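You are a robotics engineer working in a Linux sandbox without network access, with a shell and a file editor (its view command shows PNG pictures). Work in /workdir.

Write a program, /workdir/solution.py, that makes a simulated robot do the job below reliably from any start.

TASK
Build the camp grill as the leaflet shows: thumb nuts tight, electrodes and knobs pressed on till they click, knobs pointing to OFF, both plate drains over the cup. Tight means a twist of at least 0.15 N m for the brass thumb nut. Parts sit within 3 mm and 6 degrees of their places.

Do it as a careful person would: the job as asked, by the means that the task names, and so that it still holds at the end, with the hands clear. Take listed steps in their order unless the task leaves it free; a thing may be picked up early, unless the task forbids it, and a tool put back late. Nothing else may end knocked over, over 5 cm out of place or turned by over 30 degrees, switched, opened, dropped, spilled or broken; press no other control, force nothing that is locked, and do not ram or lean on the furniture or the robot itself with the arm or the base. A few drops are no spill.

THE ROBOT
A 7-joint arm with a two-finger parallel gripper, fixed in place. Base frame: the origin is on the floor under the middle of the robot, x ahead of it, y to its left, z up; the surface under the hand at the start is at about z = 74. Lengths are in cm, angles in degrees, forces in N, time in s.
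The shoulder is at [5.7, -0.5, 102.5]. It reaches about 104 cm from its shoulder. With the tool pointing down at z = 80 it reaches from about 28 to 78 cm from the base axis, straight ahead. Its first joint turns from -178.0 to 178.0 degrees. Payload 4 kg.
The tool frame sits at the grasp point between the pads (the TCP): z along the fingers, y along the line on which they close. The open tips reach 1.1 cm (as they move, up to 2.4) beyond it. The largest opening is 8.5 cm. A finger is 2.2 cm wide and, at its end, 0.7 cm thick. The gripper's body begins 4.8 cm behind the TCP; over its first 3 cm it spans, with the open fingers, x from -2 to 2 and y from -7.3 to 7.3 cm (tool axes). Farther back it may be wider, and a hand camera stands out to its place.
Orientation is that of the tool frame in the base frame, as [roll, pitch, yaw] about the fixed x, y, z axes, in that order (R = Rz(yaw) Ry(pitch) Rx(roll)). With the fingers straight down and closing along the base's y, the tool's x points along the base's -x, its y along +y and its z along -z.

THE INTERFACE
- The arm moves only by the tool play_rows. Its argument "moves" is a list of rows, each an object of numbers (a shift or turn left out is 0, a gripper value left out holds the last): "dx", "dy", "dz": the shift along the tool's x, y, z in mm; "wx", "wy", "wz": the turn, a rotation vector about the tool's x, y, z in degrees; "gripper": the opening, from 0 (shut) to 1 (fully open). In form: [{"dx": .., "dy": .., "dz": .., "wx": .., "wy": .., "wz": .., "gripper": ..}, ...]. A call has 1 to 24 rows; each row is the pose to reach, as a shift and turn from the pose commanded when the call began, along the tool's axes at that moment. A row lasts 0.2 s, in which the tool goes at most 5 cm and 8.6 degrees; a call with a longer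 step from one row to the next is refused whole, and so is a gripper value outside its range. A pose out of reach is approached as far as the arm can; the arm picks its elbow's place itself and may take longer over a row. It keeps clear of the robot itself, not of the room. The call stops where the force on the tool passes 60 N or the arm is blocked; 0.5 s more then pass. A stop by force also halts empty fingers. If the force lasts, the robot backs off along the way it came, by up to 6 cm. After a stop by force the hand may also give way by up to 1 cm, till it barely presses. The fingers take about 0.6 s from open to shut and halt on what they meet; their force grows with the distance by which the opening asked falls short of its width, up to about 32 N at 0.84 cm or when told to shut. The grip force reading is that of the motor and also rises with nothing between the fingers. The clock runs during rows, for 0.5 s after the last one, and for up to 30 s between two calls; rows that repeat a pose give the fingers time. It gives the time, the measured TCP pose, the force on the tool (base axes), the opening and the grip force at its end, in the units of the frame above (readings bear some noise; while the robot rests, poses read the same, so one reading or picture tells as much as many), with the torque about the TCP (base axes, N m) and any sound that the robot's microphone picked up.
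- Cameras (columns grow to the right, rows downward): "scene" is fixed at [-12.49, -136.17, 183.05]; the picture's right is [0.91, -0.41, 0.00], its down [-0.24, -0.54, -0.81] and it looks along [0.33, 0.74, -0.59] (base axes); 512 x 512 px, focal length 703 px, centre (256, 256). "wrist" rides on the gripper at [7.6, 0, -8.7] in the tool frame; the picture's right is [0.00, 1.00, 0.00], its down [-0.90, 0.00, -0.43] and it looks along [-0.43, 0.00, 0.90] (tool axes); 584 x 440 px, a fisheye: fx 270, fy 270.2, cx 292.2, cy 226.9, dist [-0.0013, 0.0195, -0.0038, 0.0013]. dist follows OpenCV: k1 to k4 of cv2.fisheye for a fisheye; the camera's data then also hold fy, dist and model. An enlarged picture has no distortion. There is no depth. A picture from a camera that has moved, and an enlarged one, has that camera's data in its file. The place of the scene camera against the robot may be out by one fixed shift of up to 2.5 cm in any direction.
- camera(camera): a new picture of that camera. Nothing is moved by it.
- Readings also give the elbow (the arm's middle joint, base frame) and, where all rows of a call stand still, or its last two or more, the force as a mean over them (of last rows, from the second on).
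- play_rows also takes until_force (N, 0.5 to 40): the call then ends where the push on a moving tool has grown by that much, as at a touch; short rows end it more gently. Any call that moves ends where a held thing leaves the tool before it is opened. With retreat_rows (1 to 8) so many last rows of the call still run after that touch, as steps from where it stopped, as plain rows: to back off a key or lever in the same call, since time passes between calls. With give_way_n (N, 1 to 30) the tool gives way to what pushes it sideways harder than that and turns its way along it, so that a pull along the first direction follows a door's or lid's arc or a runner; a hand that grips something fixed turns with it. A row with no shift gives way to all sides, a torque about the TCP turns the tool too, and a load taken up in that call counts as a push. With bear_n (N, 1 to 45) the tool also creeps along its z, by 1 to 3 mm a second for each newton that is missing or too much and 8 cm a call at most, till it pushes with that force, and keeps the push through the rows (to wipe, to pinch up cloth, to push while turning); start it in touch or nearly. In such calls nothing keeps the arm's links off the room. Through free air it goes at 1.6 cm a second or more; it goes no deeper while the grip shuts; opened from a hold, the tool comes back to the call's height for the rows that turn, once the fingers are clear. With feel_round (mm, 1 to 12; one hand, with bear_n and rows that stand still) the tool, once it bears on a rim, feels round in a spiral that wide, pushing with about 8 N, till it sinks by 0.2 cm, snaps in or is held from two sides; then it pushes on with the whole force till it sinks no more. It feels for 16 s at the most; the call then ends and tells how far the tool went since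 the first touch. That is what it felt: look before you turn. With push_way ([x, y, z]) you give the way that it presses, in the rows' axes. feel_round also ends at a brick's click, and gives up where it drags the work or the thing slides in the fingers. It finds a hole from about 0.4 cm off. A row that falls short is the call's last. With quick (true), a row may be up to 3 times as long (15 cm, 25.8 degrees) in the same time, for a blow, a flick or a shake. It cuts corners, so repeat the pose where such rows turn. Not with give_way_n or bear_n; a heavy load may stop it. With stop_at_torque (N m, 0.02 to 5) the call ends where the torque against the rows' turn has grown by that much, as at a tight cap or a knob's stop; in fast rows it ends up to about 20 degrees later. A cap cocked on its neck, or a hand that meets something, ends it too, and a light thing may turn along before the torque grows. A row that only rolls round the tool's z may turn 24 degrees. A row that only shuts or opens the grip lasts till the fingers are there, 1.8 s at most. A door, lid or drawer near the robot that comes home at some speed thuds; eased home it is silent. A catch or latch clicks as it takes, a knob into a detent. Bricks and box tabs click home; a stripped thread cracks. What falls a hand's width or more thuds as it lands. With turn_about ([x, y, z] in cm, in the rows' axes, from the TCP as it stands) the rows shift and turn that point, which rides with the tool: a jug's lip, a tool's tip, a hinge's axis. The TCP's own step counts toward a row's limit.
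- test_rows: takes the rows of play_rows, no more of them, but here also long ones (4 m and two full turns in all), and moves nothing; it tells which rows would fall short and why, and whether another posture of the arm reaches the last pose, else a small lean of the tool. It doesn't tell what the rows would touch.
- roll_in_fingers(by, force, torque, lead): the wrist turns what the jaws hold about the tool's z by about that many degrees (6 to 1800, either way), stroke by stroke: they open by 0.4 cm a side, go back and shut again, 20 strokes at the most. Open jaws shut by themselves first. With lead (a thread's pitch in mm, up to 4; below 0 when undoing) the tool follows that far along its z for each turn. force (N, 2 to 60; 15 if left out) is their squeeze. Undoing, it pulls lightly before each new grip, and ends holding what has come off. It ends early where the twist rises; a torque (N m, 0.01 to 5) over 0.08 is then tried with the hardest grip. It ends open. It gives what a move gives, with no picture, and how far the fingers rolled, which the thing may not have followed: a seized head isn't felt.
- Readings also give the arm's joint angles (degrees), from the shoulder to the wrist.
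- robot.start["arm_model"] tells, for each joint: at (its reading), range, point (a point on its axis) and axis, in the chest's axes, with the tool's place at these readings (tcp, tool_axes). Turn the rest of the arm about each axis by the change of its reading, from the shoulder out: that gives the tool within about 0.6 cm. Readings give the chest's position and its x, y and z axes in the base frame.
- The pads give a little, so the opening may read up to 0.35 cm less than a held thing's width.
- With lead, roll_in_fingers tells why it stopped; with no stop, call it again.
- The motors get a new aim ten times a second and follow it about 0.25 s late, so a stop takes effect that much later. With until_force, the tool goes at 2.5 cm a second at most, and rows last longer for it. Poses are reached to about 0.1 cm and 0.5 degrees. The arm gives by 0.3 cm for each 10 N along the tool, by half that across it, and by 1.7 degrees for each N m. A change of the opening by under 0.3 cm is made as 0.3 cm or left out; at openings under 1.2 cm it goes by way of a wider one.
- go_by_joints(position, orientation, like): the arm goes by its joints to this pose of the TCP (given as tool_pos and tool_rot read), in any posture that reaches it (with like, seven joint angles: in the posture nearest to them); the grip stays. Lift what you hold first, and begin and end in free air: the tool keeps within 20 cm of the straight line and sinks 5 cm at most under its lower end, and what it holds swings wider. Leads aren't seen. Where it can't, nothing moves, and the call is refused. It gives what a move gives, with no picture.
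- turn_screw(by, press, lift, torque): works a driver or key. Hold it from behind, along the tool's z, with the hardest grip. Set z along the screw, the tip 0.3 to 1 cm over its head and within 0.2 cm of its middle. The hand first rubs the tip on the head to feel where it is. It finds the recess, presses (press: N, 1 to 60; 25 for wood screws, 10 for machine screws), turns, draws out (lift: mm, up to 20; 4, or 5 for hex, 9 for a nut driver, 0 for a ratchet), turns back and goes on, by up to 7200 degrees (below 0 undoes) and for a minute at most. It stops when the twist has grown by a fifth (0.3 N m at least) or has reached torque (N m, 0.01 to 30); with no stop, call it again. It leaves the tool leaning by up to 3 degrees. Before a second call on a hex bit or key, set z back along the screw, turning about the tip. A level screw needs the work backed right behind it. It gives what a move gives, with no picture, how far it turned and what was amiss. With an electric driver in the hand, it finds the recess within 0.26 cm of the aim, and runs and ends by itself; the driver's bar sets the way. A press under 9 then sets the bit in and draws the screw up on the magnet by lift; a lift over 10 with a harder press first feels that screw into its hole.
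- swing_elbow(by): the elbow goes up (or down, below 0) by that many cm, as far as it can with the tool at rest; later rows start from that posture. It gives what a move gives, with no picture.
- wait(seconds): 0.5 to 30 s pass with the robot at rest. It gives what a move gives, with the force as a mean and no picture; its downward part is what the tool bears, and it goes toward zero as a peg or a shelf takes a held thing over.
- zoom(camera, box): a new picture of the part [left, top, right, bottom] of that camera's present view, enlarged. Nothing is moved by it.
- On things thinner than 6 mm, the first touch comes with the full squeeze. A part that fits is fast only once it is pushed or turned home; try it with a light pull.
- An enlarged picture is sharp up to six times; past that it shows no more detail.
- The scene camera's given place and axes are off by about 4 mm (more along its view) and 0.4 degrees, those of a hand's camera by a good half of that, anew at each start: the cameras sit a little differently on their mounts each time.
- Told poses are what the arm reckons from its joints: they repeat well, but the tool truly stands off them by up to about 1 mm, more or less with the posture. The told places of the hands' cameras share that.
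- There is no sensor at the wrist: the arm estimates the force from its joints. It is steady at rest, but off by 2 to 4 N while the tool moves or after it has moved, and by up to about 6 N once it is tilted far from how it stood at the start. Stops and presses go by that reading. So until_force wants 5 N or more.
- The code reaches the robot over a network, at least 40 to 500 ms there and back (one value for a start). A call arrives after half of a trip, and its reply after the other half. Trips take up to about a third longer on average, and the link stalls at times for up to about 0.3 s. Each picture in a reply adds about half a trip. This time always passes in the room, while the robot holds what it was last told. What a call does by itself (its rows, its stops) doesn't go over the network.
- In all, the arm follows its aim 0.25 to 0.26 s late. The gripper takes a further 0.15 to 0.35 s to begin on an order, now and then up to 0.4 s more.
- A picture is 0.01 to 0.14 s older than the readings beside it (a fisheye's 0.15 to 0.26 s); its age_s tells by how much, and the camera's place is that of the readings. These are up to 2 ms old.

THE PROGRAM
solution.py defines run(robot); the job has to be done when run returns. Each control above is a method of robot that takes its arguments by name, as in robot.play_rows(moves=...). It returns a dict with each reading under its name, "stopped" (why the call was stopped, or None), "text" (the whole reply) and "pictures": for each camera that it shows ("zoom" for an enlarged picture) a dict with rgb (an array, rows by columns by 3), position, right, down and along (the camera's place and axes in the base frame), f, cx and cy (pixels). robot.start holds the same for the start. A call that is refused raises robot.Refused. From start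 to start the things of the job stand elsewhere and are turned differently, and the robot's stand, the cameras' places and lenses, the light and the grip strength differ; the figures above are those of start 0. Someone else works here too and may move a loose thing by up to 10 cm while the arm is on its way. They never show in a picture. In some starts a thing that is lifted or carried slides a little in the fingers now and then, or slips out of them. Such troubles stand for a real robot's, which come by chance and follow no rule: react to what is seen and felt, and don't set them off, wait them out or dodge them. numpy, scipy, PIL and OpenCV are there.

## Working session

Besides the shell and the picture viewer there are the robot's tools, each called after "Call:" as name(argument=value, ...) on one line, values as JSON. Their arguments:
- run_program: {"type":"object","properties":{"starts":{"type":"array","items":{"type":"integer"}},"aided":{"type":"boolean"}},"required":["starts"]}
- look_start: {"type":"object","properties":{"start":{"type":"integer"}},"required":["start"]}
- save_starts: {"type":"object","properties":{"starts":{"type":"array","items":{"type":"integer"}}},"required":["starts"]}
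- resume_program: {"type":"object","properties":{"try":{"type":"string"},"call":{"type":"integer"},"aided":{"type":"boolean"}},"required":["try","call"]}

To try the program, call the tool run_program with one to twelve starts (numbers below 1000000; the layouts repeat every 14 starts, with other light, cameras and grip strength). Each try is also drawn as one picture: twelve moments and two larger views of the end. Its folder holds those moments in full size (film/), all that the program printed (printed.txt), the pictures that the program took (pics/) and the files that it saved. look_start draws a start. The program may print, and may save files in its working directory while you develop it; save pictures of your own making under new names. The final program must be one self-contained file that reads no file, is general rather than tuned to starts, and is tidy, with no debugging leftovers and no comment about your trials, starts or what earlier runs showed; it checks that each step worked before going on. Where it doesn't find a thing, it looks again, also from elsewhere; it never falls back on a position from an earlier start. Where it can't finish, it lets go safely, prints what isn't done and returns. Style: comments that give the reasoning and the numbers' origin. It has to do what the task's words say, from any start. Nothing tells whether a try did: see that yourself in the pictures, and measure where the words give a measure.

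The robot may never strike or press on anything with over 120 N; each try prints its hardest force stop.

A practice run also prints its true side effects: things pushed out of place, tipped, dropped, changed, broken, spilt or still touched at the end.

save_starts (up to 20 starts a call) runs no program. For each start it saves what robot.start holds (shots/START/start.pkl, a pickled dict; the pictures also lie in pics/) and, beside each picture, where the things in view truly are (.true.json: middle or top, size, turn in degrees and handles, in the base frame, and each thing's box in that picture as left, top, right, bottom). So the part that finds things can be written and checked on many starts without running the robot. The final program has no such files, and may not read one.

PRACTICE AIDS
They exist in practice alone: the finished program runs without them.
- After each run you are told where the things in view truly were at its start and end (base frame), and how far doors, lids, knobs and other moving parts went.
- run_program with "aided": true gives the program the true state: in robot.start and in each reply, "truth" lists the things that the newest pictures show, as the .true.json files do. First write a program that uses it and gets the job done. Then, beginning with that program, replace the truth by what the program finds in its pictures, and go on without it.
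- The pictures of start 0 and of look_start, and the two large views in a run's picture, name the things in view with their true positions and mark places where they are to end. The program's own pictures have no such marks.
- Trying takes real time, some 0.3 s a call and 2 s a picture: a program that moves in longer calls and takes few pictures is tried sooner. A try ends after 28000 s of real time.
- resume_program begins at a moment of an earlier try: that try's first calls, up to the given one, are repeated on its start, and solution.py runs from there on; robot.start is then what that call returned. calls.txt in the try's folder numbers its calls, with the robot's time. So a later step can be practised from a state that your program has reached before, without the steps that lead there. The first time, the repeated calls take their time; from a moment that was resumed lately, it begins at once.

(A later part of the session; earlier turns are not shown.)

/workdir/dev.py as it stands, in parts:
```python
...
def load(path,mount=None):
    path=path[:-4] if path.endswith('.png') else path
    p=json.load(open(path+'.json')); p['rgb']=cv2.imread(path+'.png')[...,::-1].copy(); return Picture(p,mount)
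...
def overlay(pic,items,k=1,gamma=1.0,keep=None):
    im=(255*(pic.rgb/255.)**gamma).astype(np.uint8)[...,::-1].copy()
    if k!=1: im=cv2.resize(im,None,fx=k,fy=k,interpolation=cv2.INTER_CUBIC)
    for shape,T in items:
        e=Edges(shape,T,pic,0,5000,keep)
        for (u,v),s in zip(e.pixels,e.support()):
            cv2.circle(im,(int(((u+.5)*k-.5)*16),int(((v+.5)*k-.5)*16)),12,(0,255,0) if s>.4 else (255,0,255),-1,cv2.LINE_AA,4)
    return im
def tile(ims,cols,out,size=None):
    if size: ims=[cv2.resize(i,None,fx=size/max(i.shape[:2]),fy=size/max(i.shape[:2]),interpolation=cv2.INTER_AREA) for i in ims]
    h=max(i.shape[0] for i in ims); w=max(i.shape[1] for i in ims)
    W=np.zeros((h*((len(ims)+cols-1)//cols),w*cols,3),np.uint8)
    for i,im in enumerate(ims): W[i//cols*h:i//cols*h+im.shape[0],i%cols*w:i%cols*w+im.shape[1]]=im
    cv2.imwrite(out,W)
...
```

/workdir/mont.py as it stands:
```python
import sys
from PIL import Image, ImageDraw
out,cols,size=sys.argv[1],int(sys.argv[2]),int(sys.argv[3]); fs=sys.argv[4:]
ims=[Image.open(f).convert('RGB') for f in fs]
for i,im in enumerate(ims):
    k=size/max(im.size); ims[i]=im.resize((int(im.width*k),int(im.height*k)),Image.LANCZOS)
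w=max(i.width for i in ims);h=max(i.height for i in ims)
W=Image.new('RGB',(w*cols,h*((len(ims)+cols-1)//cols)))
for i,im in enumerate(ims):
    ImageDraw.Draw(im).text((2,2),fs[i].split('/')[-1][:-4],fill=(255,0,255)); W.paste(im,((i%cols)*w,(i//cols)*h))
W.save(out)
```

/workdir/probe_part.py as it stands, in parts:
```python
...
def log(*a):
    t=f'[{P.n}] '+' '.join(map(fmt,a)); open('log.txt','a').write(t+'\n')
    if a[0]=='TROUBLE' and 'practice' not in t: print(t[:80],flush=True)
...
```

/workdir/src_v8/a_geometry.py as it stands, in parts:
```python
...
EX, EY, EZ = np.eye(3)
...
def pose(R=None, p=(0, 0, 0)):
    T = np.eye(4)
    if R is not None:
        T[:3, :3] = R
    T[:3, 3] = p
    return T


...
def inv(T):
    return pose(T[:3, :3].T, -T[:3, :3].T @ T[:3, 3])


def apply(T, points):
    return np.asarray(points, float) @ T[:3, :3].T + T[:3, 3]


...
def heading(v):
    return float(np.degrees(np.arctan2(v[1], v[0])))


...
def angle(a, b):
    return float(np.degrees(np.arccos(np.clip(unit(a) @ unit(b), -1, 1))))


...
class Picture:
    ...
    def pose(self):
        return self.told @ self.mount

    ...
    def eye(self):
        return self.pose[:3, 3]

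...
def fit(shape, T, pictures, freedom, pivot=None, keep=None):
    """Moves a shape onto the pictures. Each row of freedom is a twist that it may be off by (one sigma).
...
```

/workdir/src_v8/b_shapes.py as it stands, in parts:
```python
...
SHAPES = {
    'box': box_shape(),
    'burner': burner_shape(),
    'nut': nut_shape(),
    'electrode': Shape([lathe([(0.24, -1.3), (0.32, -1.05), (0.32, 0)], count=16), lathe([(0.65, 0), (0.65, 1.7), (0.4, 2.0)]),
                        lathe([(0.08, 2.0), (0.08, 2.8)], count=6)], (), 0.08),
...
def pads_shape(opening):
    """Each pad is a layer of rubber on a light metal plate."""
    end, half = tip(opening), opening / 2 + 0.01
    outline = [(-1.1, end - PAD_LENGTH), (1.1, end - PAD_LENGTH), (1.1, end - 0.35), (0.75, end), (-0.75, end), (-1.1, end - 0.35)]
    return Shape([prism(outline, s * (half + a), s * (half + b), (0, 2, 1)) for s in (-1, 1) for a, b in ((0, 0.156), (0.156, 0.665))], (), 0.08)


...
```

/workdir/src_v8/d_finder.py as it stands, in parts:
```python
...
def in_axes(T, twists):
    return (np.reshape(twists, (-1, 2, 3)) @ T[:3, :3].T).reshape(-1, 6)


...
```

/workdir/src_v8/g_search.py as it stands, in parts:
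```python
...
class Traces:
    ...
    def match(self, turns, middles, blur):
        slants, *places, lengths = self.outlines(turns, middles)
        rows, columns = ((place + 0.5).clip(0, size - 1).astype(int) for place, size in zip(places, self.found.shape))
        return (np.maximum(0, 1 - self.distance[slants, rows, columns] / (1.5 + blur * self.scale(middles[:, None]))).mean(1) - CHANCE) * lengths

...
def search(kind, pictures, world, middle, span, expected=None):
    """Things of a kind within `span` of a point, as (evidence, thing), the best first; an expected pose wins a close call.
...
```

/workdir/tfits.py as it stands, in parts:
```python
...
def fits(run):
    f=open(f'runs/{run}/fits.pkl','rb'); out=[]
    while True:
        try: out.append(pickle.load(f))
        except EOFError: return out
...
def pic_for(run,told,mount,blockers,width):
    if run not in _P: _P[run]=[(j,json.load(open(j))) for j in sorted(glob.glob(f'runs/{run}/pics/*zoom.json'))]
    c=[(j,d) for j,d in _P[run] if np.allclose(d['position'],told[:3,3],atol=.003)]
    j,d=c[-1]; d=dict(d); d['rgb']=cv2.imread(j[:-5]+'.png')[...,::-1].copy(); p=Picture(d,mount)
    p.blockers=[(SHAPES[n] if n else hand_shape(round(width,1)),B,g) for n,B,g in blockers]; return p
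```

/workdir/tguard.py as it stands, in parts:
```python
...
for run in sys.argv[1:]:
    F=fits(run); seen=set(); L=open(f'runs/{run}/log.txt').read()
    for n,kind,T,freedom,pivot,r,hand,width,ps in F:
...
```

View /workdir/pics/m.jpg

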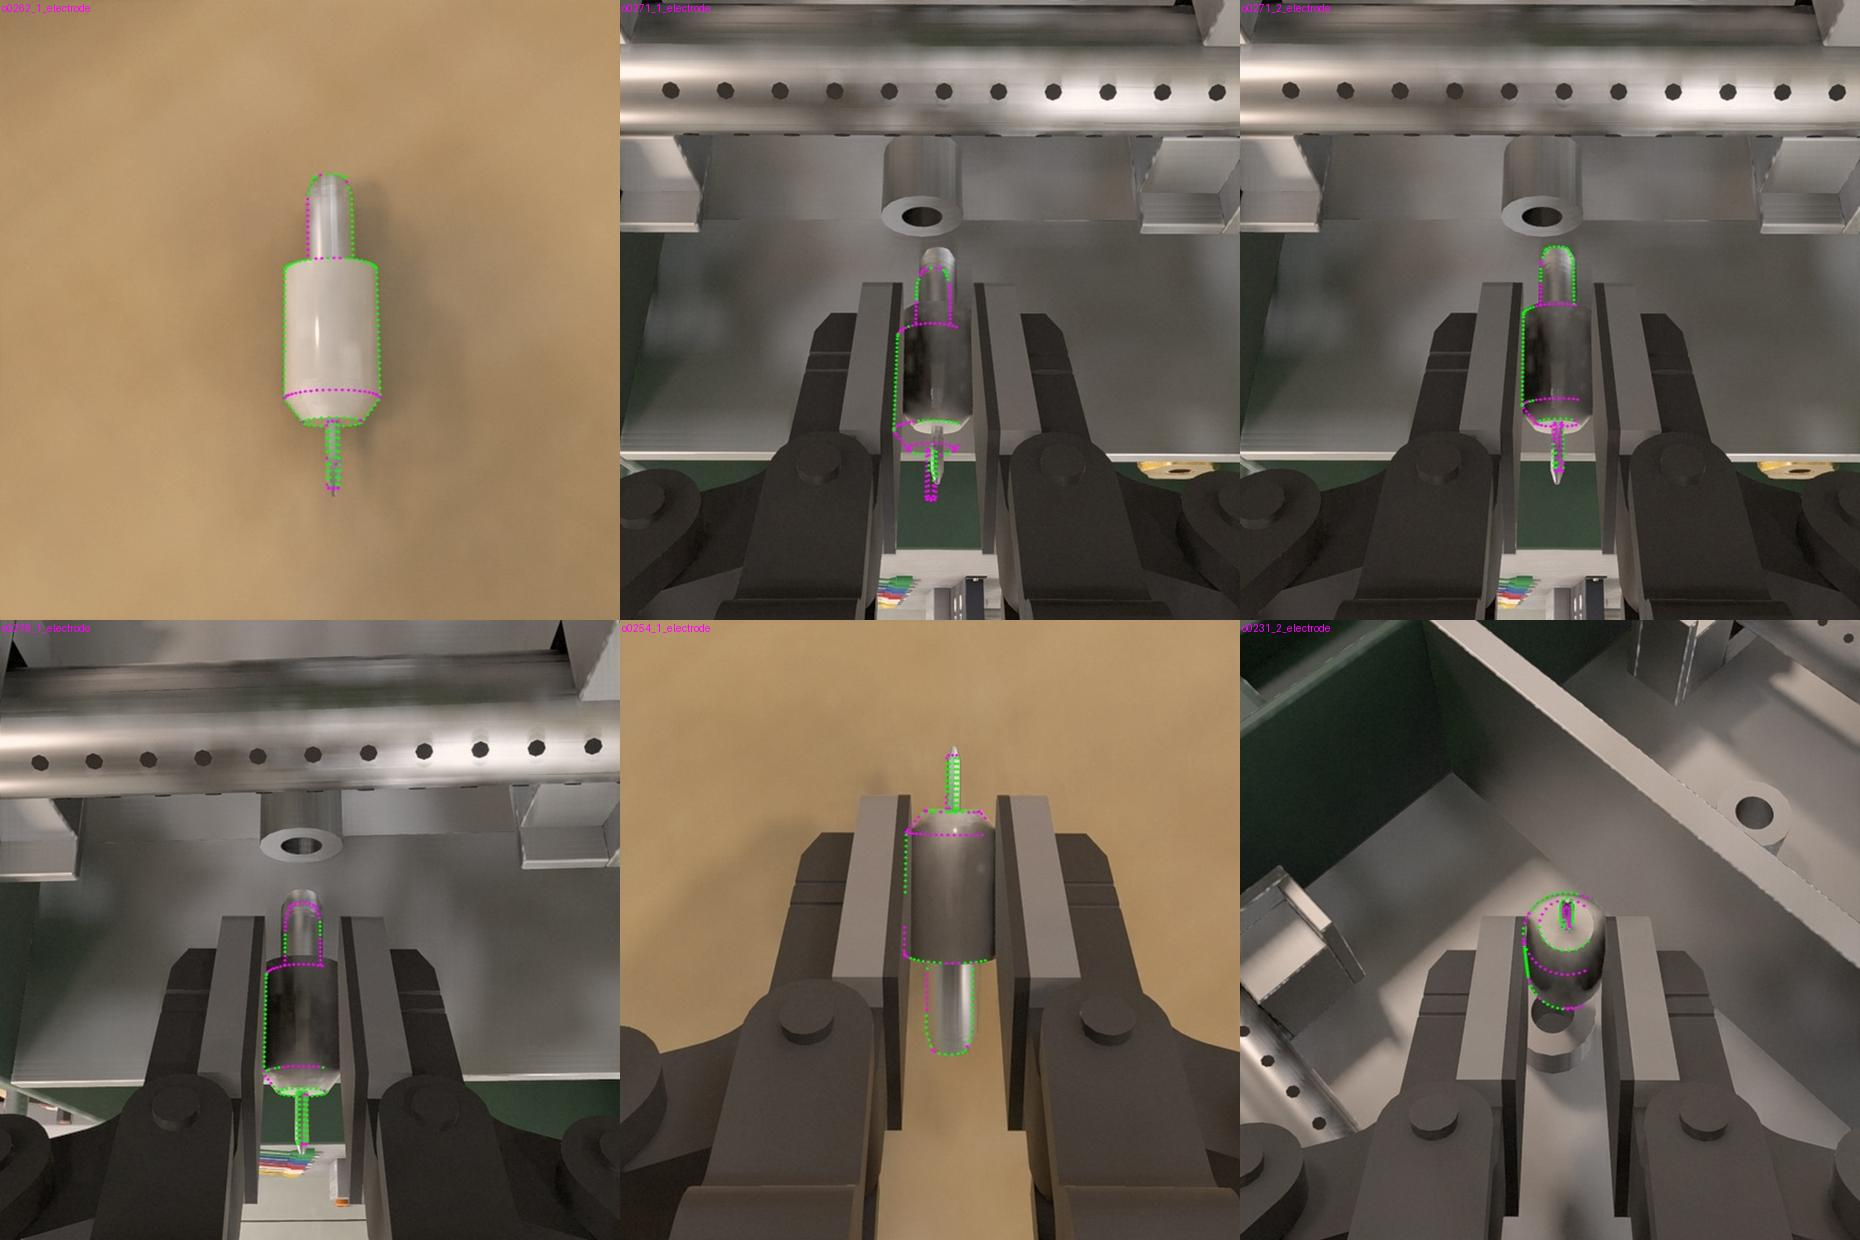

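```bash
cd /workdir && grep -h "mount" runs/046_start*/log.txt | cut -c1-200; grep -E "in hand|landed|felt|down" runs/046_start80/log.txt | head -30 | cut -c1-150; R=runs/046_start80; python3 mont.py pics/m.jpg 2 900 $R/o0027_1_x.jpg runs/046_start79/o0027_1_x.jpg
```

```text
[27] mount (0.12 0.03 -0.33) (-0.13 -0.07 -0.03) pads (0.02 0.11 0.00) 0.87 box (49.69 -1.13 73.97) -91.85
[27] mount (0.17 0.15 -0.21) (0.04 0.10 -0.08) pads (0.08 -0.06 -0.00) 0.86 box (51.47 3.37 73.99) -90.04
[27] mount (-0.11 -0.15 0.01) (0.07 0.00 0.01) pads (0.04 -0.13 0.00) 0.84 box (46.51 3.82 74.01) -85.45
[27] mount (-0.17 0.15 0.00) (-0.15 -0.15 -0.01) pads (0.08 0.01 0.00) 0.82 box (54.19 23.02 74.02) -178.49
[27] mount (-0.05 0.19 -0.86) (0.16 0.20 0.10) pads (-0.15 -0.01 0.00) 0.81 box (42.43 23.47 74.04) -87.36
[28] mount (-0.04 -0.01 -0.28) (0.03 -0.15 -0.09) pads (-0.11 -0.03 -0.00) 0.70 box (49.80 26.61 73.96) -136.49
[27] mount (-0.12 0.05 -0.10) (0.13 0.03 0.18) pads (0.07 0.13 0.00) 0.83 box (42.79 4.87 73.97) -90.16
[29] mount (0.17 0.07 0.08) (-0.08 -0.01 -0.09) pads (0.07 0.10 -0.00) 0.84 box (42.85 34.29 73.94) -146.80
[27] mount (0.04 0.05 0.21) (0.09 0.23 -0.02) pads (-0.10 -0.08 0.00) 0.80 box (47.79 9.18 74.00) -86.20
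[27] mount (-0.17 0.06 -0.23) (-0.08 -0.02 0.10) pads (-0.08 0.09 0.00) 0.82 box (43.39 23.67 73.96) -92.84
[27] mount (0.06 0.03 -0.54) (0.08 -0.06 0.09) pads (0.15 -0.04 0.00) 0.79 box (43.05 15.05 74.01) -89.77
[30] mount (0.06 0.09 -0.21) (0.00 -0.01 -0.01) pads (-0.08 -0.07 0.00) 0.89 box (44.15 38.83 73.94) 40.73
[32] down 0.05 (0.03 0.05 0.05)
[39] in hand (0.17 0.03 -0.01) (-0.63 -0.03 0.16) 0.63 0.00
[42] landed -0.06 (-0.03 0.05) t 111.10 z 79.83 F (0.40 0.40 0.40) Tz 0.07 w 1.80  S
[51] down 0.04 (0.04 0.01 0.04)
[58] in hand (-0.01 0.05 -0.00) (-0.08 -3.09 0.43) 0.46 0.00
[61] landed 0.25 (0.02 0.01) t 150.70 z 80.35 F (-1.20 0.80 0.60) Tz 0.00 w 1.77  S
[69] down -0.03 (-0.04 0.07 -0.03)
[76] in hand (-0.05 -0.03 0.00) (0.38 0.23 0.92) 0.50 0.00
[79] landed 0.59 (-0.06 -0.01) t 183.50 z 82.22 F (-0.50 0.30 0.50) Tz 0.16 w 2.07  S
[139] down -0.02 (0.10 0.05 -0.02)
[145] in hand (-0.05 -0.04 0.01) (-0.25 0.49 0.19) 0.45 0.00
[153] down -0.07 (0.03 0.06 -0.07)
[160] in hand (0.13 0.11 0.00) (0.28 0.33 -1.85) 0.53 0.00
[163] landed 0.59 (-0.04 -0.02) t 393.40 z 82.14 F (-0.70 0.80 2.20) Tz 0.22 w 2.07  S
[222] down -0.10 (-0.00 0.07 -0.10)
[231] in hand (-0.22 0.23 0.08) (-2.62 -0.06 1.14) 0.44 0.00
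[234] landed 0.18 (0.02 -0.03) t 579.00 z 79.92 F (-1.80 0.00 0.80) Tz -0.15 w 1.29  S
[245] down -0.03 (-0.02 0.04 -0.03)
[254] in hand (-0.30 0.07 -0.08) (-1.09 -1.27 0.25) 0.50 0.00
[264] down -0.07 (0.01 -0.03 -0.07)
[271] in hand (-0.32 0.20 0.57) (-1.35 5.06 -2.26) 0.43 0.00
[274] landed 1.08 (0.03 -0.01) t 671.00 z 81.18 F (0.00 -0.20 0.60) Tz 0.16 w 1.29  S
[275] felt (-0.04 0.05 0.73) t 688.30 z 80.83 F (2.80 -1.70 9.50) Tz 0.19 w 1.29   chest axes: [[1.0, 0.0, 0.0001], [0.0, 1.0, 0.0001], [-0.0001, -0.0
[278] in hand (-0.32 -0.04 -0.25) (-0.44 -1.58 0.43) 0.48 0.00
[281] landed 1.20 (0.02 0.09) t 695.90 z 80.90 F (-0.60 -0.10 0.50) Tz 0.29 w 1.29  S
[282] felt (0.48 0.49 -0.30) t 704.00 z 79.40 F (0.80 0.10 1.10) Tz 0.11 w 1.29  S stopped in row 2: it sank and bears again, or is held from two side
```

View /workdir/pics/m.jpg

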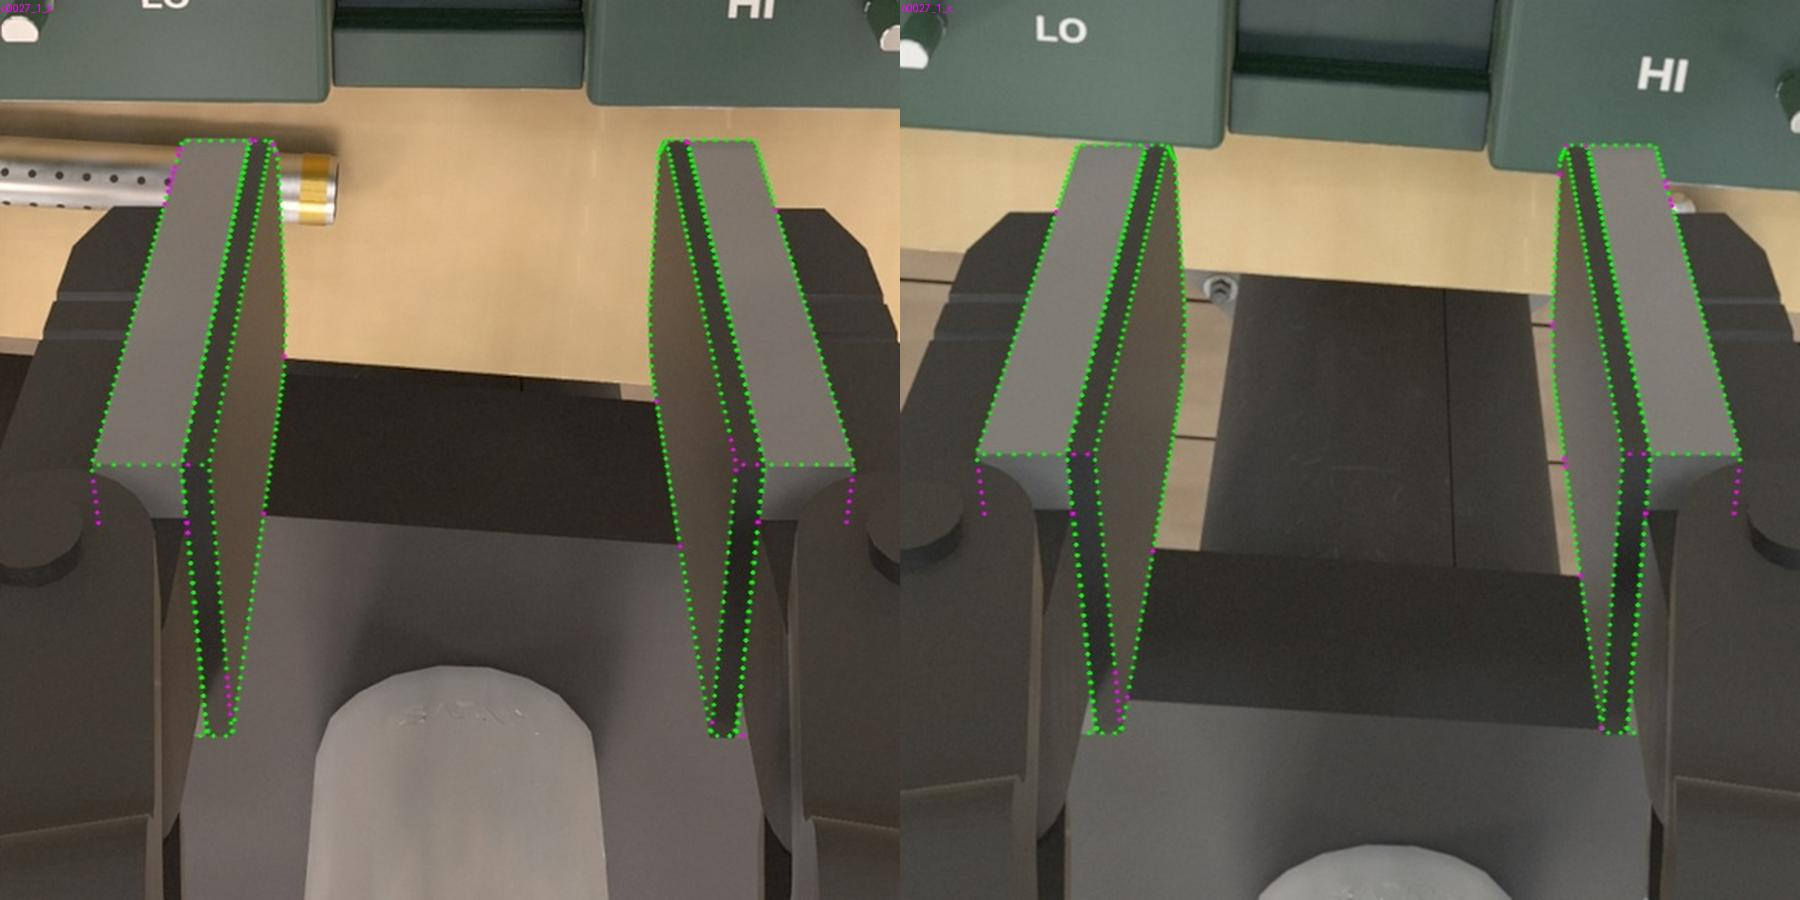

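```bash
cd /workdir && cat probe_part.py | head -120; cat tfits.py | head -40; grep -h "in hand" runs/046_start8[1-9]/log.txt runs/045_*/log.txt | awk '{gsub(/[()]/,""); print $5}' | sort -n | awk '{a[NR]=$1} END{print NR, a[1],a[int(NR*.01)],a[int(NR*.05)],a[int(NR*.5)],a[int(NR*.95)],a[int(NR*.99)],a[NR]}'
```

```text
# ---- dev harness
import pickle, traceback, time
class Proxy:
    def __init__(s,r): s.r=r; s.n=0; s.start=r.start; s.Refused=r.Refused; s.truth=[]
    def __getattr__(s,k):
        f=getattr(s.r,k)
        def g(**a):
            s.n+=1; r=f(**a); s.truth=r.get('truth') or s.truth
            if k not in('zoom','camera'): open('replies.txt','a').write(f"[{s.n}] {k} {len(a.get('moves',()))} { {x:y for x,y in a.items() if x not in ('moves','position','like','orientation')} } {line(r)}\n")
            return r
        return g
P=None
def fmt(x):
    if isinstance(x,(float,np.floating)): return f'{x:.2f}'
    if isinstance(x,(tuple,list,np.ndarray)): return '('+' '.join(fmt(y) for y in x)+')'
    return str(x)
def log(*a):
    t=f'[{P.n}] '+' '.join(map(fmt,a)); open('log.txt','a').write(t+'\n')
    if a[0]=='TROUBLE' and 'practice' not in t: print(t[:80],flush=True)
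def line(r):
    extra=[l[:110].replace('the force on the tool changed by as much as was asked; the commanded pose now lies on the row','F') for l in r['text'].split('\n') if not l.split(':')[0] in ('clock','tool_pos','tool_rot','ft_force','ft_torque','grip_width','gripper_force','joint angles','elbow','chest position','chest axes','mean force') and not l.startswith('joints allow')]
    return ' '.join(map(fmt,(r['clock'],r['tool_pos'],r['tool_rot'],'F',r['ft_force'],'T',r['ft_torque'],'w',r['grip_width'],'J',np.round(r['joint angles']).astype(int),extra)))
def brief(arm):
    r=arm.reply; return ' '.join(map(fmt,('t',r['clock'],'z',r['tool_pos'][2],'F',r['ft_force'],'Tz',r['ft_torque'][2],'w',r['grip_width'],'heard'*('heard' in r['text']),'S'*bool(r['stopped']))))
_fit=fit; LAST={}; INSIDE=[]
def fit(shape,T,pictures,*a,**k):
    r=_fit(shape,T,pictures,*a,**k)
    if len(pictures)<3 and not INSIDE and all(p.dist is None for p in pictures):
        name=[n for n,s in SHAPES.items() if s is shape]
        for p in pictures:
            LAST[P.n]=LAST.get(P.n,0)+1
            if LAST[P.n]>8: continue
            im=(255*(p.rgb/255.)**.7).astype(np.uint8)[...,::-1].copy(); e=Edges(shape,r[0],p,0,5000,k.get('keep'))
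            for (u,v),s in zip(e.pixels,e.support()): cv2.circle(im,(int(u*16),int(v*16)),12,(0,255,0) if s>.4 else (255,0,255),-1,cv2.LINE_AA,4)
            cv2.imwrite(f'o{P.n:04d}_{LAST[P.n]}_{(name+["x"])[0].replace(" ","")}.jpg',im)
    return r
_locate=Scout.locate
def locate(self,thing,T,pictures,freedom,pivot=None,*a,**k):
    r=_locate(self,thing,T,pictures,freedom,pivot,*a,**k)
    names={id(s):n for n,s in SHAPES.items()}
    pickle.dump((P.n,thing.kind,T,freedom,pivot,r,self.arm.pose,self.arm.width,[(p.told,p.mount,[(names.get(id(s)),B,g) for s,B,g in p.blockers]) for p in pictures]),open('fits.pkl','ab'))
    return r
Scout.locate=locate
import sys,os,re
START=int(re.findall(r'start(\d+)',os.getcwd())[-1]); RNG=np.random.default_rng(START); ARMED=[False]
_search=search
def search(kind,pictures,world,middle,span,*a):
    t0=time.process_time(); f=_search(kind,pictures,world,middle,span,*a); ims=[]
    for p in pictures:
        im=(255*(p.rgb/255.)**.7).astype(np.uint8)[...,::-1].copy()
        if f:
            e=Edges(SHAPES[kind],f[0][1].pose,p,0,5000)
            for (u,v),s in zip(e.pixels,e.support()): cv2.circle(im,(int(u*16),int(v*16)),12,(0,255,0) if s>.4 else (255,0,255),-1,cv2.LINE_AA,4)
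        ims.append(cv2.resize(im,None,fx=440/im.shape[0],fy=440/im.shape[0]))
    im=np.concatenate(ims,1); cv2.putText(im,f"{P.n} {kind} {f[0][0] if f else 0:.2f}",(5,25),0,.8,(0,255,255),2); cv2.imwrite(f's{P.n:04d}_{"wide" if span>2 else "close"}.jpg',im)
    pickle.dump((P.n,kind,middle,span,a,[(t.kind,t.pose,t.placed) for t in world.things],world.level,world.wood,world.table,world.bare,world.plain,
        [dict(jpg=cv2.imencode('.jpg',p.rgb,[1,97])[1],told=p.told,mount=p.mount,focal=p.focal,centre=p.centre,hand=p.blockers[0][1]) for p in pictures],[(s,t.pose) for s,t in f],P.truth),open('searches.pkl','ab'))
    tr=[(np.round(t['centre'],1),t.get('tilt')) for t in P.truth if kind.split()[0] in t['name'] and np.linalg.norm(np.subtract(t['centre'],middle)[:2])<span+8]
    log('  truth',tr,'cpu',time.process_time()-t0)
    return f
_follow=Arm.follow
def follow(self,path,speed=1.0,opening=None,strict=True):
    if ARMED[0] and speed==0.5 and self.holding:
        ARMED[0]=False; k=int(RNG.integers(1,len(path)-1)); _follow(self,path[:k+1],speed)
        w=self.width; self.holding=0.0; b=path[min(k+3,len(path)-1)]; a=self.aim
        self.play([between(a,b,t) for t in (.25,.5,.75,1)],w+0.8); self.grip(0)
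        log('DROP',k,len(path),self.pose[:3,3]); raise Trouble('practice drop')
    _follow(self,path,speed,opening,strict)
Arm.follow=follow
_sits=Job.sits
def sits(self,thing,local):
    r=_sits(self,thing,local); box=[t for t in P.truth if 'fire box' in t['name']]
    if box:
        B=flat_pose(*box[0]['centre'],box[0]['yaw'])
        log('  TRUE',[(t['name'][:4],apply(inv(B),t['centre'])[:2],t['tilt']) for t in P.truth if thing.kind.split()[0] in t['name'] and np.linalg.norm(t['centre']-thing.middle)<3],'meant',(inv(self.world.box.pose)@self.move.end)[:3,1:3].T)
    return r
Job.sits=sits
_run=run; ALL=list(STEPS)
def tolerant(robot,chance):
    job=Job(robot); job.survey()
    for step,places in STEPS.items():
        places=list(places); digit=str(2+ALL.index(step))
        while places:
            ARMED[0]=digit in chance; log('==',step,len(places))
            try: job.persist(dict(places),job.fill_one,places)
            except (Trouble,robot.Refused) as e:
                print('GAVE UP',step,e); log('GAVE UP',step,str(e)); job.attempt(job.free_hand); break
            except Exception:
                traceback.print_exc(); log('CRASH',traceback.format_exc()); job.attempt(job.free_hand); break
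    if job.rack_home is not None: job.persist((),job.return_rack)
    job.rise(12)
def run(robot):
    global P,TRIES
    globals()['print']=lambda *a,**k: None if a[0]=='Done:' else __import__('builtins').print(*a,**k)
    P=Proxy(robot); t0=time.time(); only,chance=CFG.get(START,CFG.get('*',((),'')))
    for i,k in list(enumerate(STEPS)):
        if only and str(i+2) not in only: del STEPS[k]
    if only: TRIES=4
    try: tolerant(P,chance) if only else _run(P)
    except Exception: traceback.print_exc()
    print('calls',P.n,'real',round(time.time()-t0),'cpu',round(time.process_time()))
from dev import *
import json,glob
def fits(run):
    f=open(f'runs/{run}/fits.pkl','rb'); out=[]
    while True:
        try: out.append(pickle.load(f))
        except EOFError: return out
_P={}
def pic_for(run,told,mount,blockers,width):
    if run not in _P: _P[run]=[(j,json.load(open(j))) for j in sorted(glob.glob(f'runs/{run}/pics/*zoom.json'))]
    c=[(j,d) for j,d in _P[run] if np.allclose(d['position'],told[:3,3],atol=.003)]
    j,d=c[-1]; d=dict(d); d['rgb']=cv2.imread(j[:-5]+'.png')[...,::-1].copy(); p=Picture(d,mount)
    p.blockers=[(SHAPES[n] if n else hand_shape(round(width,1)),B,g) for n,B,g in blockers]; return p
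478 -0.24 -0.22 -0.15 -0.01 0.14 0.18 0.22
```

```bash
cd /workdir && cat > tpad.py <<'EOF'
from tfits import *
run=sys.argv[1]; ims=[]
for rec in fits(run):
    n,kind,T,freedom,pivot,r,hand,width,pics=rec
    if pivot is None or kind in ('box','block'): continue
    if len(sys.argv)>2 and str(n) not in sys.argv[2:]: continue
    p=pic_for(run,*pics[0],width); keep=p.blockers; p.blockers=[(SHAPES[kind],r[0],0.03)]
    pads=pads_shape(width)
    P,sh=fit(pads,hand,[p],in_axes(hand,np.diag([0.05,0.2,0.05,0,0,0])[:3]),keep=lambda q:(q[:,0]>0.6))
    print(n,kind,'part y %.2f'%apply(inv(hand)@r[0],SHAPES[kind].middle)[1],'pads',(inv(hand)@P)[:3,3].round(2),'%.2f'%sh,'w',width)
    if len(sys.argv)>2: ims.append(overlay(p,[(pads,hand)],gamma=.7))
if ims: tile(ims,2,'pics/m.jpg',900)
EOF
PYTHONPATH=.:$PYTHONPATH python3 tpad.py 046_start80; grep -n "def overlay" -A12 dev.py; PYTHONPATH=.:$PYTHONPATH python3 tpad.py 046_start80 231 278 >/dev/null
```

```text
39 burner part y 0.04 pads [-0.22  0.04  0.18] 0.57 w 1.8
58 burner part y 0.06 pads [-0.14  0.06  0.14] 0.70 w 1.77
76 nut part y -0.03 pads [-0.17 -0.03  0.12] 0.78 w 2.07
145 nut part y -0.04 pads [-0.26 -0.04  0.16] 0.75 w 2.07
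160 nut part y 0.11 pads [-0.08  0.12  0.15] 0.77 w 2.07
231 electrode part y 0.09 pads [-0.13  0.16 -0.14] 0.51 w 1.29
231 electrode part y 0.26 pads [-0.12  0.16 -0.14] 0.51 w 1.29
254 electrode part y 0.08 pads [-0.15  0.2  -0.05] 0.46 w 1.29
271 electrode part y 0.13 pads [ 0.11  0.29 -0.08] 0.49 w 1.29
271 electrode part y 0.23 pads [ 0.11  0.29 -0.08] 0.49 w 1.29
278 electrode part y 0.19 pads [ 0.11  0.26 -0.08] 0.48 w 1.29
9:def overlay(pic,items,k=1,gamma=1.0,keep=None):
10-    im=(255*(pic.rgb/255.)**gamma).astype(np.uint8)[...,::-1].copy()
11-    if k!=1: im=cv2.resize(im,None,fx=k,fy=k,interpolation=cv2.INTER_CUBIC)
12-    for shape,T in items:
13-        e=Edges(shape,T,pic,0,5000,keep)
14-        for (u,v),s in zip(e.pixels,e.support()):
15-            cv2.circle(im,(int(((u+.5)*k-.5)*16),int(((v+.5)*k-.5)*16)),12,(0,255,0) if s>.4 else (255,0,255),-1,cv2.LINE_AA,4)
16-    return im
17-def tile(ims,cols,out,size=None):
18-    if size: ims=[cv2.resize(i,None,fx=size/max(i.shape[:2]),fy=size/max(i.shape[:2]),interpolation=cv2.INTER_AREA) for i in ims]
19-    h=max(i.shape[0] for i in ims); w=max(i.shape[1] for i in ims)
20-    W=np.zeros((h*((len(ims)+cols-1)//cols),w*cols,3),np.uint8)
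21-    for i,im in enumerate(ims): W[i//cols*h:i//cols*h+im.shape[0],i%cols*w:i%cols*w+im.shape[1]]=im
```

View /workdir/pics/m.jpg

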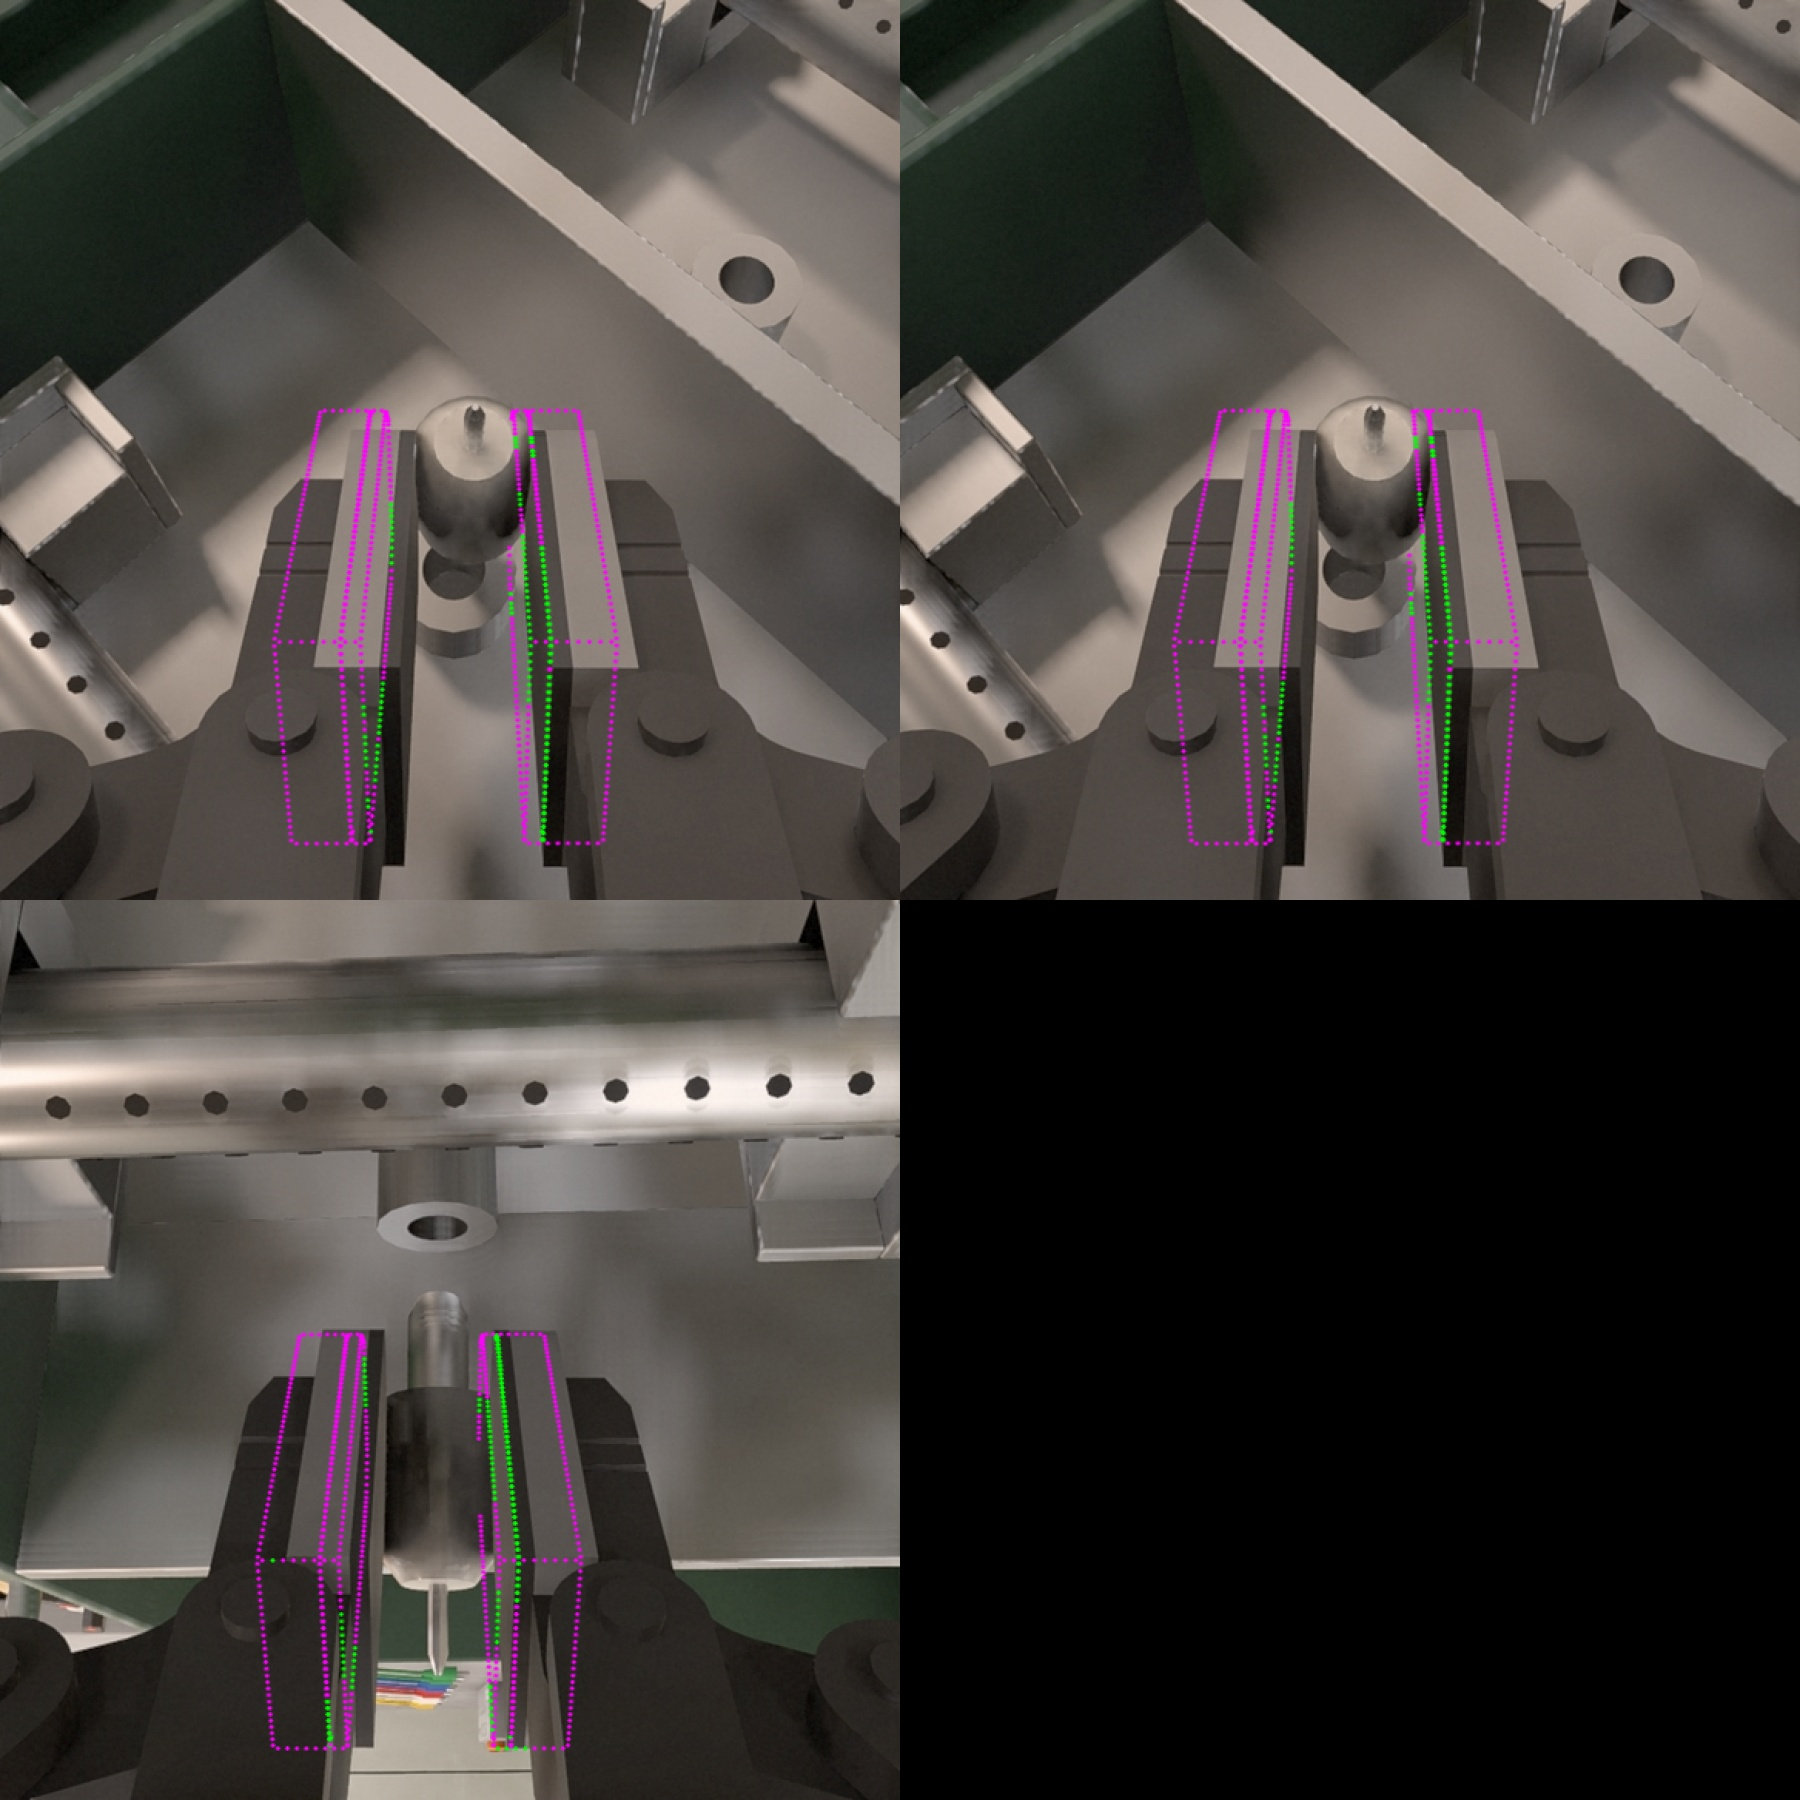

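```bash
cd /workdir && cat > tpad2.py <<'EOF'
from tfits import *
run=sys.argv[1]; last=None
for rec in fits(run):
    n,kind,T,freedom,pivot,r,hand,width,pics=rec
    if n==last: continue
    last=n
    told=pics[-1][0]; c=apply(inv(hand),told[:3,3])
    if 'c0' not in globals(): c0=c
    d=c-c0
    print(n,kind,'cam in hand',c.round(2),'diff base',(hand[:3,:3]@d).round(2),'heading',round(heading(hand[:3,0])),'lean',round(angle(hand[:3,2],-EZ)))
EOF
PYTHONPATH=.:$PYTHONPATH python3 tpad2.py 046_start80; grep -n "class Picture" -A45 src/a_geometry.py; cat runs/046_start80/pics/040_zoom.json
```

```text
30 burner cam in hand [ 7.44  0.06 -8.54] diff base [0. 0. 0.] heading -85 lean 2
39 burner cam in hand [ 7.61  0.04 -8.54] diff base [ 0.17  0.04 -0.  ] heading 4 lean 0
46 box cam in hand [ 7.62  0.01 -8.52] diff base [ 0.18  0.07 -0.02] heading 5 lean 1
49 burner cam in hand [ 7.64  0.22 -8.53] diff base [ 0.15  0.21 -0.01] heading 91 lean 2
58 burner cam in hand [ 7.61  0.07 -8.52] diff base [ 0.17  0.01 -0.02] heading 5 lean 0
65 box cam in hand [ 7.58  0.06 -8.5 ] diff base [ 0.15  0.02 -0.03] heading 5 lean 3
67 nut cam in hand [ 7.6  -0.01 -8.51] diff base [ 0.17  0.05 -0.03] heading -8 lean 0
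76 nut cam in hand [ 7.58 -0.02 -8.57] diff base [0.16 0.02 0.03] heading -25 lean 0
137 nut cam in hand [ 7.56  0.01 -8.53] diff base [0.13 0.03 0.03] heading -11 lean 15
145 nut cam in hand [ 7.51 -0.03 -8.56] diff base [0.12 0.03 0.04] heading -40 lean 15
151 nut cam in hand [ 7.54 -0.01 -8.52] diff base [ 0.13 -0.01 -0.01] heading -40 lean 0
160 nut cam in hand [ 7.66  0.12 -8.54] diff base [0.22 0.08 0.  ] heading 35 lean 0
220 electrode cam in hand [ 7.68 -0.02 -8.61] diff base [ 0.25  0.06 -0.09] heading -5 lean 35
231 electrode cam in hand [ 7.42  0.23 -8.59] diff base [0.15 0.1  0.02] heading 139 lean 55
243 electrode cam in hand [ 7.54  0.01 -8.5 ] diff base [ 0.12  0.03 -0.01] heading -11 lean 15
254 electrode cam in hand [ 7.34  0.14 -8.64] diff base [0.03 0.15 0.04] heading -130 lean 30
262 electrode cam in hand [ 7.45  0.13 -8.47] diff base [ 0.09  0.01 -0.03] heading 50 lean 57
271 electrode cam in hand [ 7.7   0.22 -8.6 ] diff base [ 0.13  0.27 -0.09] heading 95 lean 33
278 electrode cam in hand [ 7.71  0.21 -8.61] diff base [ 0.13  0.26 -0.11] heading 92 lean 38
290 electrode cam in hand [ 7.64  0.2  -8.51] diff base [ 0.17  0.18 -0.03] heading 80 lean 0
215:class Picture:
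216-    """A picture with its camera model. `told` is the camera's pose as reported, `mount` the error of that pose."""
217-
218-    def __init__(self, data, mount=None):
219-        self.rgb = data.get('rgb')
220-        u, _, vt = np.linalg.svd(np.array([data['right'], data['down'], data['along']], float).T)
221-        self.told = pose(u @ vt, data['position'])
222-        self.mount = np.eye(4) if mount is None else mount
223-        self.focal = np.array([data['f'], data.get('fy', data['f'])], float)
224-        self.centre = np.array([data['cx'], data['cy']], float) - 0.5
225-        self.dist = np.array(data['dist'], float) if data.get('model') == 'fisheye' else None
226-        self.blockers = []
227-        self._slopes = None
228-
229-    @property
230-    def pose(self):
231-        return self.told @ self.mount
232-
233-    @property
234-    def eye(self):
235-        return self.pose[:3, 3]
236-
237-    def _bent(self, t):
238-        return t * (1 + np.polyval(self.dist[::-1], t * t) * t * t)
239-
240-    def pixel(self, points):
241-        q = apply(inv(self.pose), points)
242-        if self.dist is None:
243-            return self.centre + self.focal * q[..., :2] / q[..., 2:].clip(1e-3)
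244-        r = np.linalg.norm(q[..., :2], axis=-1, keepdims=True) + 1e-9
245-        return self.centre + self.focal * q[..., :2] / r * self._bent(np.arctan2(r, q[..., 2:]).clip(0, 1.6))
246-
247-    def ray(self, pixels):
248-        xy = (np.asarray(pixels, float) - self.centre) / self.focal
249-        r = np.linalg.norm(xy, axis=-1, keepdims=True) + 1e-9
250-        t = np.arctan(r) if self.dist is None else r
251-        for _ in range(0 if self.dist is None else 6):
252-            t = t * r / self._bent(t)
253-        return np.concatenate([np.sin(t) * xy / r, np.cos(t)], -1) @ self.pose[:3, :3].T
254-
255-    def on_level(self, pixels, z):
256-        d = self.ray(pixels)
257-        return self.eye + d * (z - self.eye[2]) / d[..., 2:]
258-
259-    def inside(self, pixels, margin=0):
260-        size = np.array(self.rgb.shape[1::-1])
{"position": [34.01, 23.88, 93.07], "right": [-0.9962, -0.0819, -0.0294], "down": [-0.0868, 0.9093, 0.407], "along": [-0.0066, 0.408, -0.913], "f": 588.5, "cx": 278.1, "cy": 366.8, "age_s": 0.222}
```

```bash
cd /workdir && cat > tpad3.py <<'EOF'
from dev import *
import json,re
# camera's told place against the told tool pose, from the saved pictures and replies
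for run in sys.argv[1:]:
    rep={}
    for l in open(f'runs/{run}/replies.txt'):
        m=re.match(r'\[(\d+)\] .*?\} ([\d.]+) \(([^)]*)\) \(([^)]*)\)',l)
        if m: rep[int(m.group(1))]=pose(Rotation.from_euler('xyz',[float(x) for x in m.group(4).split()],degrees=True).as_matrix(),[float(x) for x in m.group(3).split()])
    N=max(rep); looks=[n for n in range(1,N) if n not in rep]
    js=[j for j in sorted(glob.glob(f'runs/{run}/pics/*.json')) if '000_' not in j]
    if len(js)<len(looks): print('mismatch',len(js),len(looks)); continue
    A=[];b=[];P=[]
    for n,j in zip(looks,js):
        T=rep[max(k for k in rep if k<n)]; d=json.load(open(j))
        A.append(np.c_[T[:3,:3],np.eye(3)]); b.append(np.array(d['position'])-T[:3,3]); P.append(T[:3,3])
    A=np.concatenate(A); b=np.concatenate(b); x=np.linalg.lstsq(A,b,rcond=None)[0]; r=(b-A@x).reshape(-1,3)
    x0=np.linalg.lstsq(A[:,:3],b,rcond=None)[0]; r0=(b-A[:,:3]@x0).reshape(-1,3)
    lg=[l for l in open(f'runs/{run}/log.txt') if 'mount' in l][0]
    pads=np.array([float(v) for v in re.search(r'pads \(([^)]*)\)',lg).group(1).split()]); n=int(lg[1:lg.index(']')]); T=rep[max(k for k in rep if k<n)]
    print(run,len(looks),'c',x[:3].round(2),'d',x[3:].round(2),'|d| %.2f'%np.linalg.norm(x[3:]),'res',r.std(0).round(3),'max %.2f'%np.abs(r).max(),'without d',r0.std(0).round(3),'pads in base',(T[:3,:3]@pads).round(2))
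EOF
PYTHONPATH=.:$PYTHONPATH python3 tpad3.py $(cd runs; ls -d 046_*); cat runs/046_start80/calls.txt | head -8
```

```text
046_start78 98 c [ 7.57  0.   -8.71] d [ 0.07 -0.12 -0.19] |d| 0.24 res [0.016 0.019 0.017] max 0.09 without d [0.069 0.049 0.029] pads in base [ 0.02 -0.11 -0.  ]
046_start79 87 c [ 7.57 -0.   -8.7 ] d [ 0.09  0.04 -0.13] |d| 0.16 res [0.018 0.019 0.02 ] max 0.06 without d [0.04  0.043 0.027] pads in base [0.07 0.07 0.  ]
046_start80 69 c [ 7.57 -0.   -8.69] d [ 0.08  0.1  -0.16] |d| 0.21 res [0.018 0.02  0.018] max 0.09 without d [0.053 0.056 0.027] pads in base [ 0.03  0.13 -0.  ]
046_start81 96 c [ 7.57 -0.   -8.7 ] d [ 0.14  0.04 -0.19] |d| 0.25 res [0.024 0.025 0.024] max 0.08 without d [0.052 0.065 0.035] pads in base [ 0.08  0.03 -0.  ]
046_start82 83 c [ 7.57  0.01 -8.71] d [-0.13 -0.05 -0.19] |d| 0.24 res [0.023 0.024 0.02 ] max 0.08 without d [0.063 0.063 0.024] pads in base [-0.13 -0.07 -0.  ]
mismatch 90 91
046_start84 76 c [ 7.57 -0.   -8.69] d [ 0.11 -0.05 -0.15] |d| 0.19 res [0.017 0.018 0.018] max 0.05 without d [0.051 0.044 0.028] pads in base [ 0.09 -0.12 -0.  ]
mismatch 77 80
046_start86 79 c [ 7.57  0.   -8.69] d [-0.12  0.06 -0.16] |d| 0.21 res [0.023 0.026 0.023] max 0.09 without d [0.062 0.051 0.031] pads in base [-0.12  0.06  0.  ]
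046_start87 128 c [ 7.57  0.   -8.7 ] d [-0.03 -0.08 -0.13] |d| 0.16 res [0.023 0.025 0.023] max 0.13 without d [0.048 0.042 0.025] pads in base [-0.02 -0.12 -0.  ]
046_start88 70 c [ 7.57 -0.   -8.7 ] d [ 0.11  0.09 -0.18] |d| 0.23 res [0.022 0.023 0.02 ] max 0.06 without d [0.056 0.054 0.034] pads in base [0.12 0.09 0.  ]
mismatch 99 103
1 5.0 s go_by_joints
2 9.3 s go_by_joints
3 9.5 s camera
4 11.9 s go_by_joints
5 12.1 s camera
6 14.6 s go_by_joints
7 14.8 s camera
8 17.2 s go_by_joints
```

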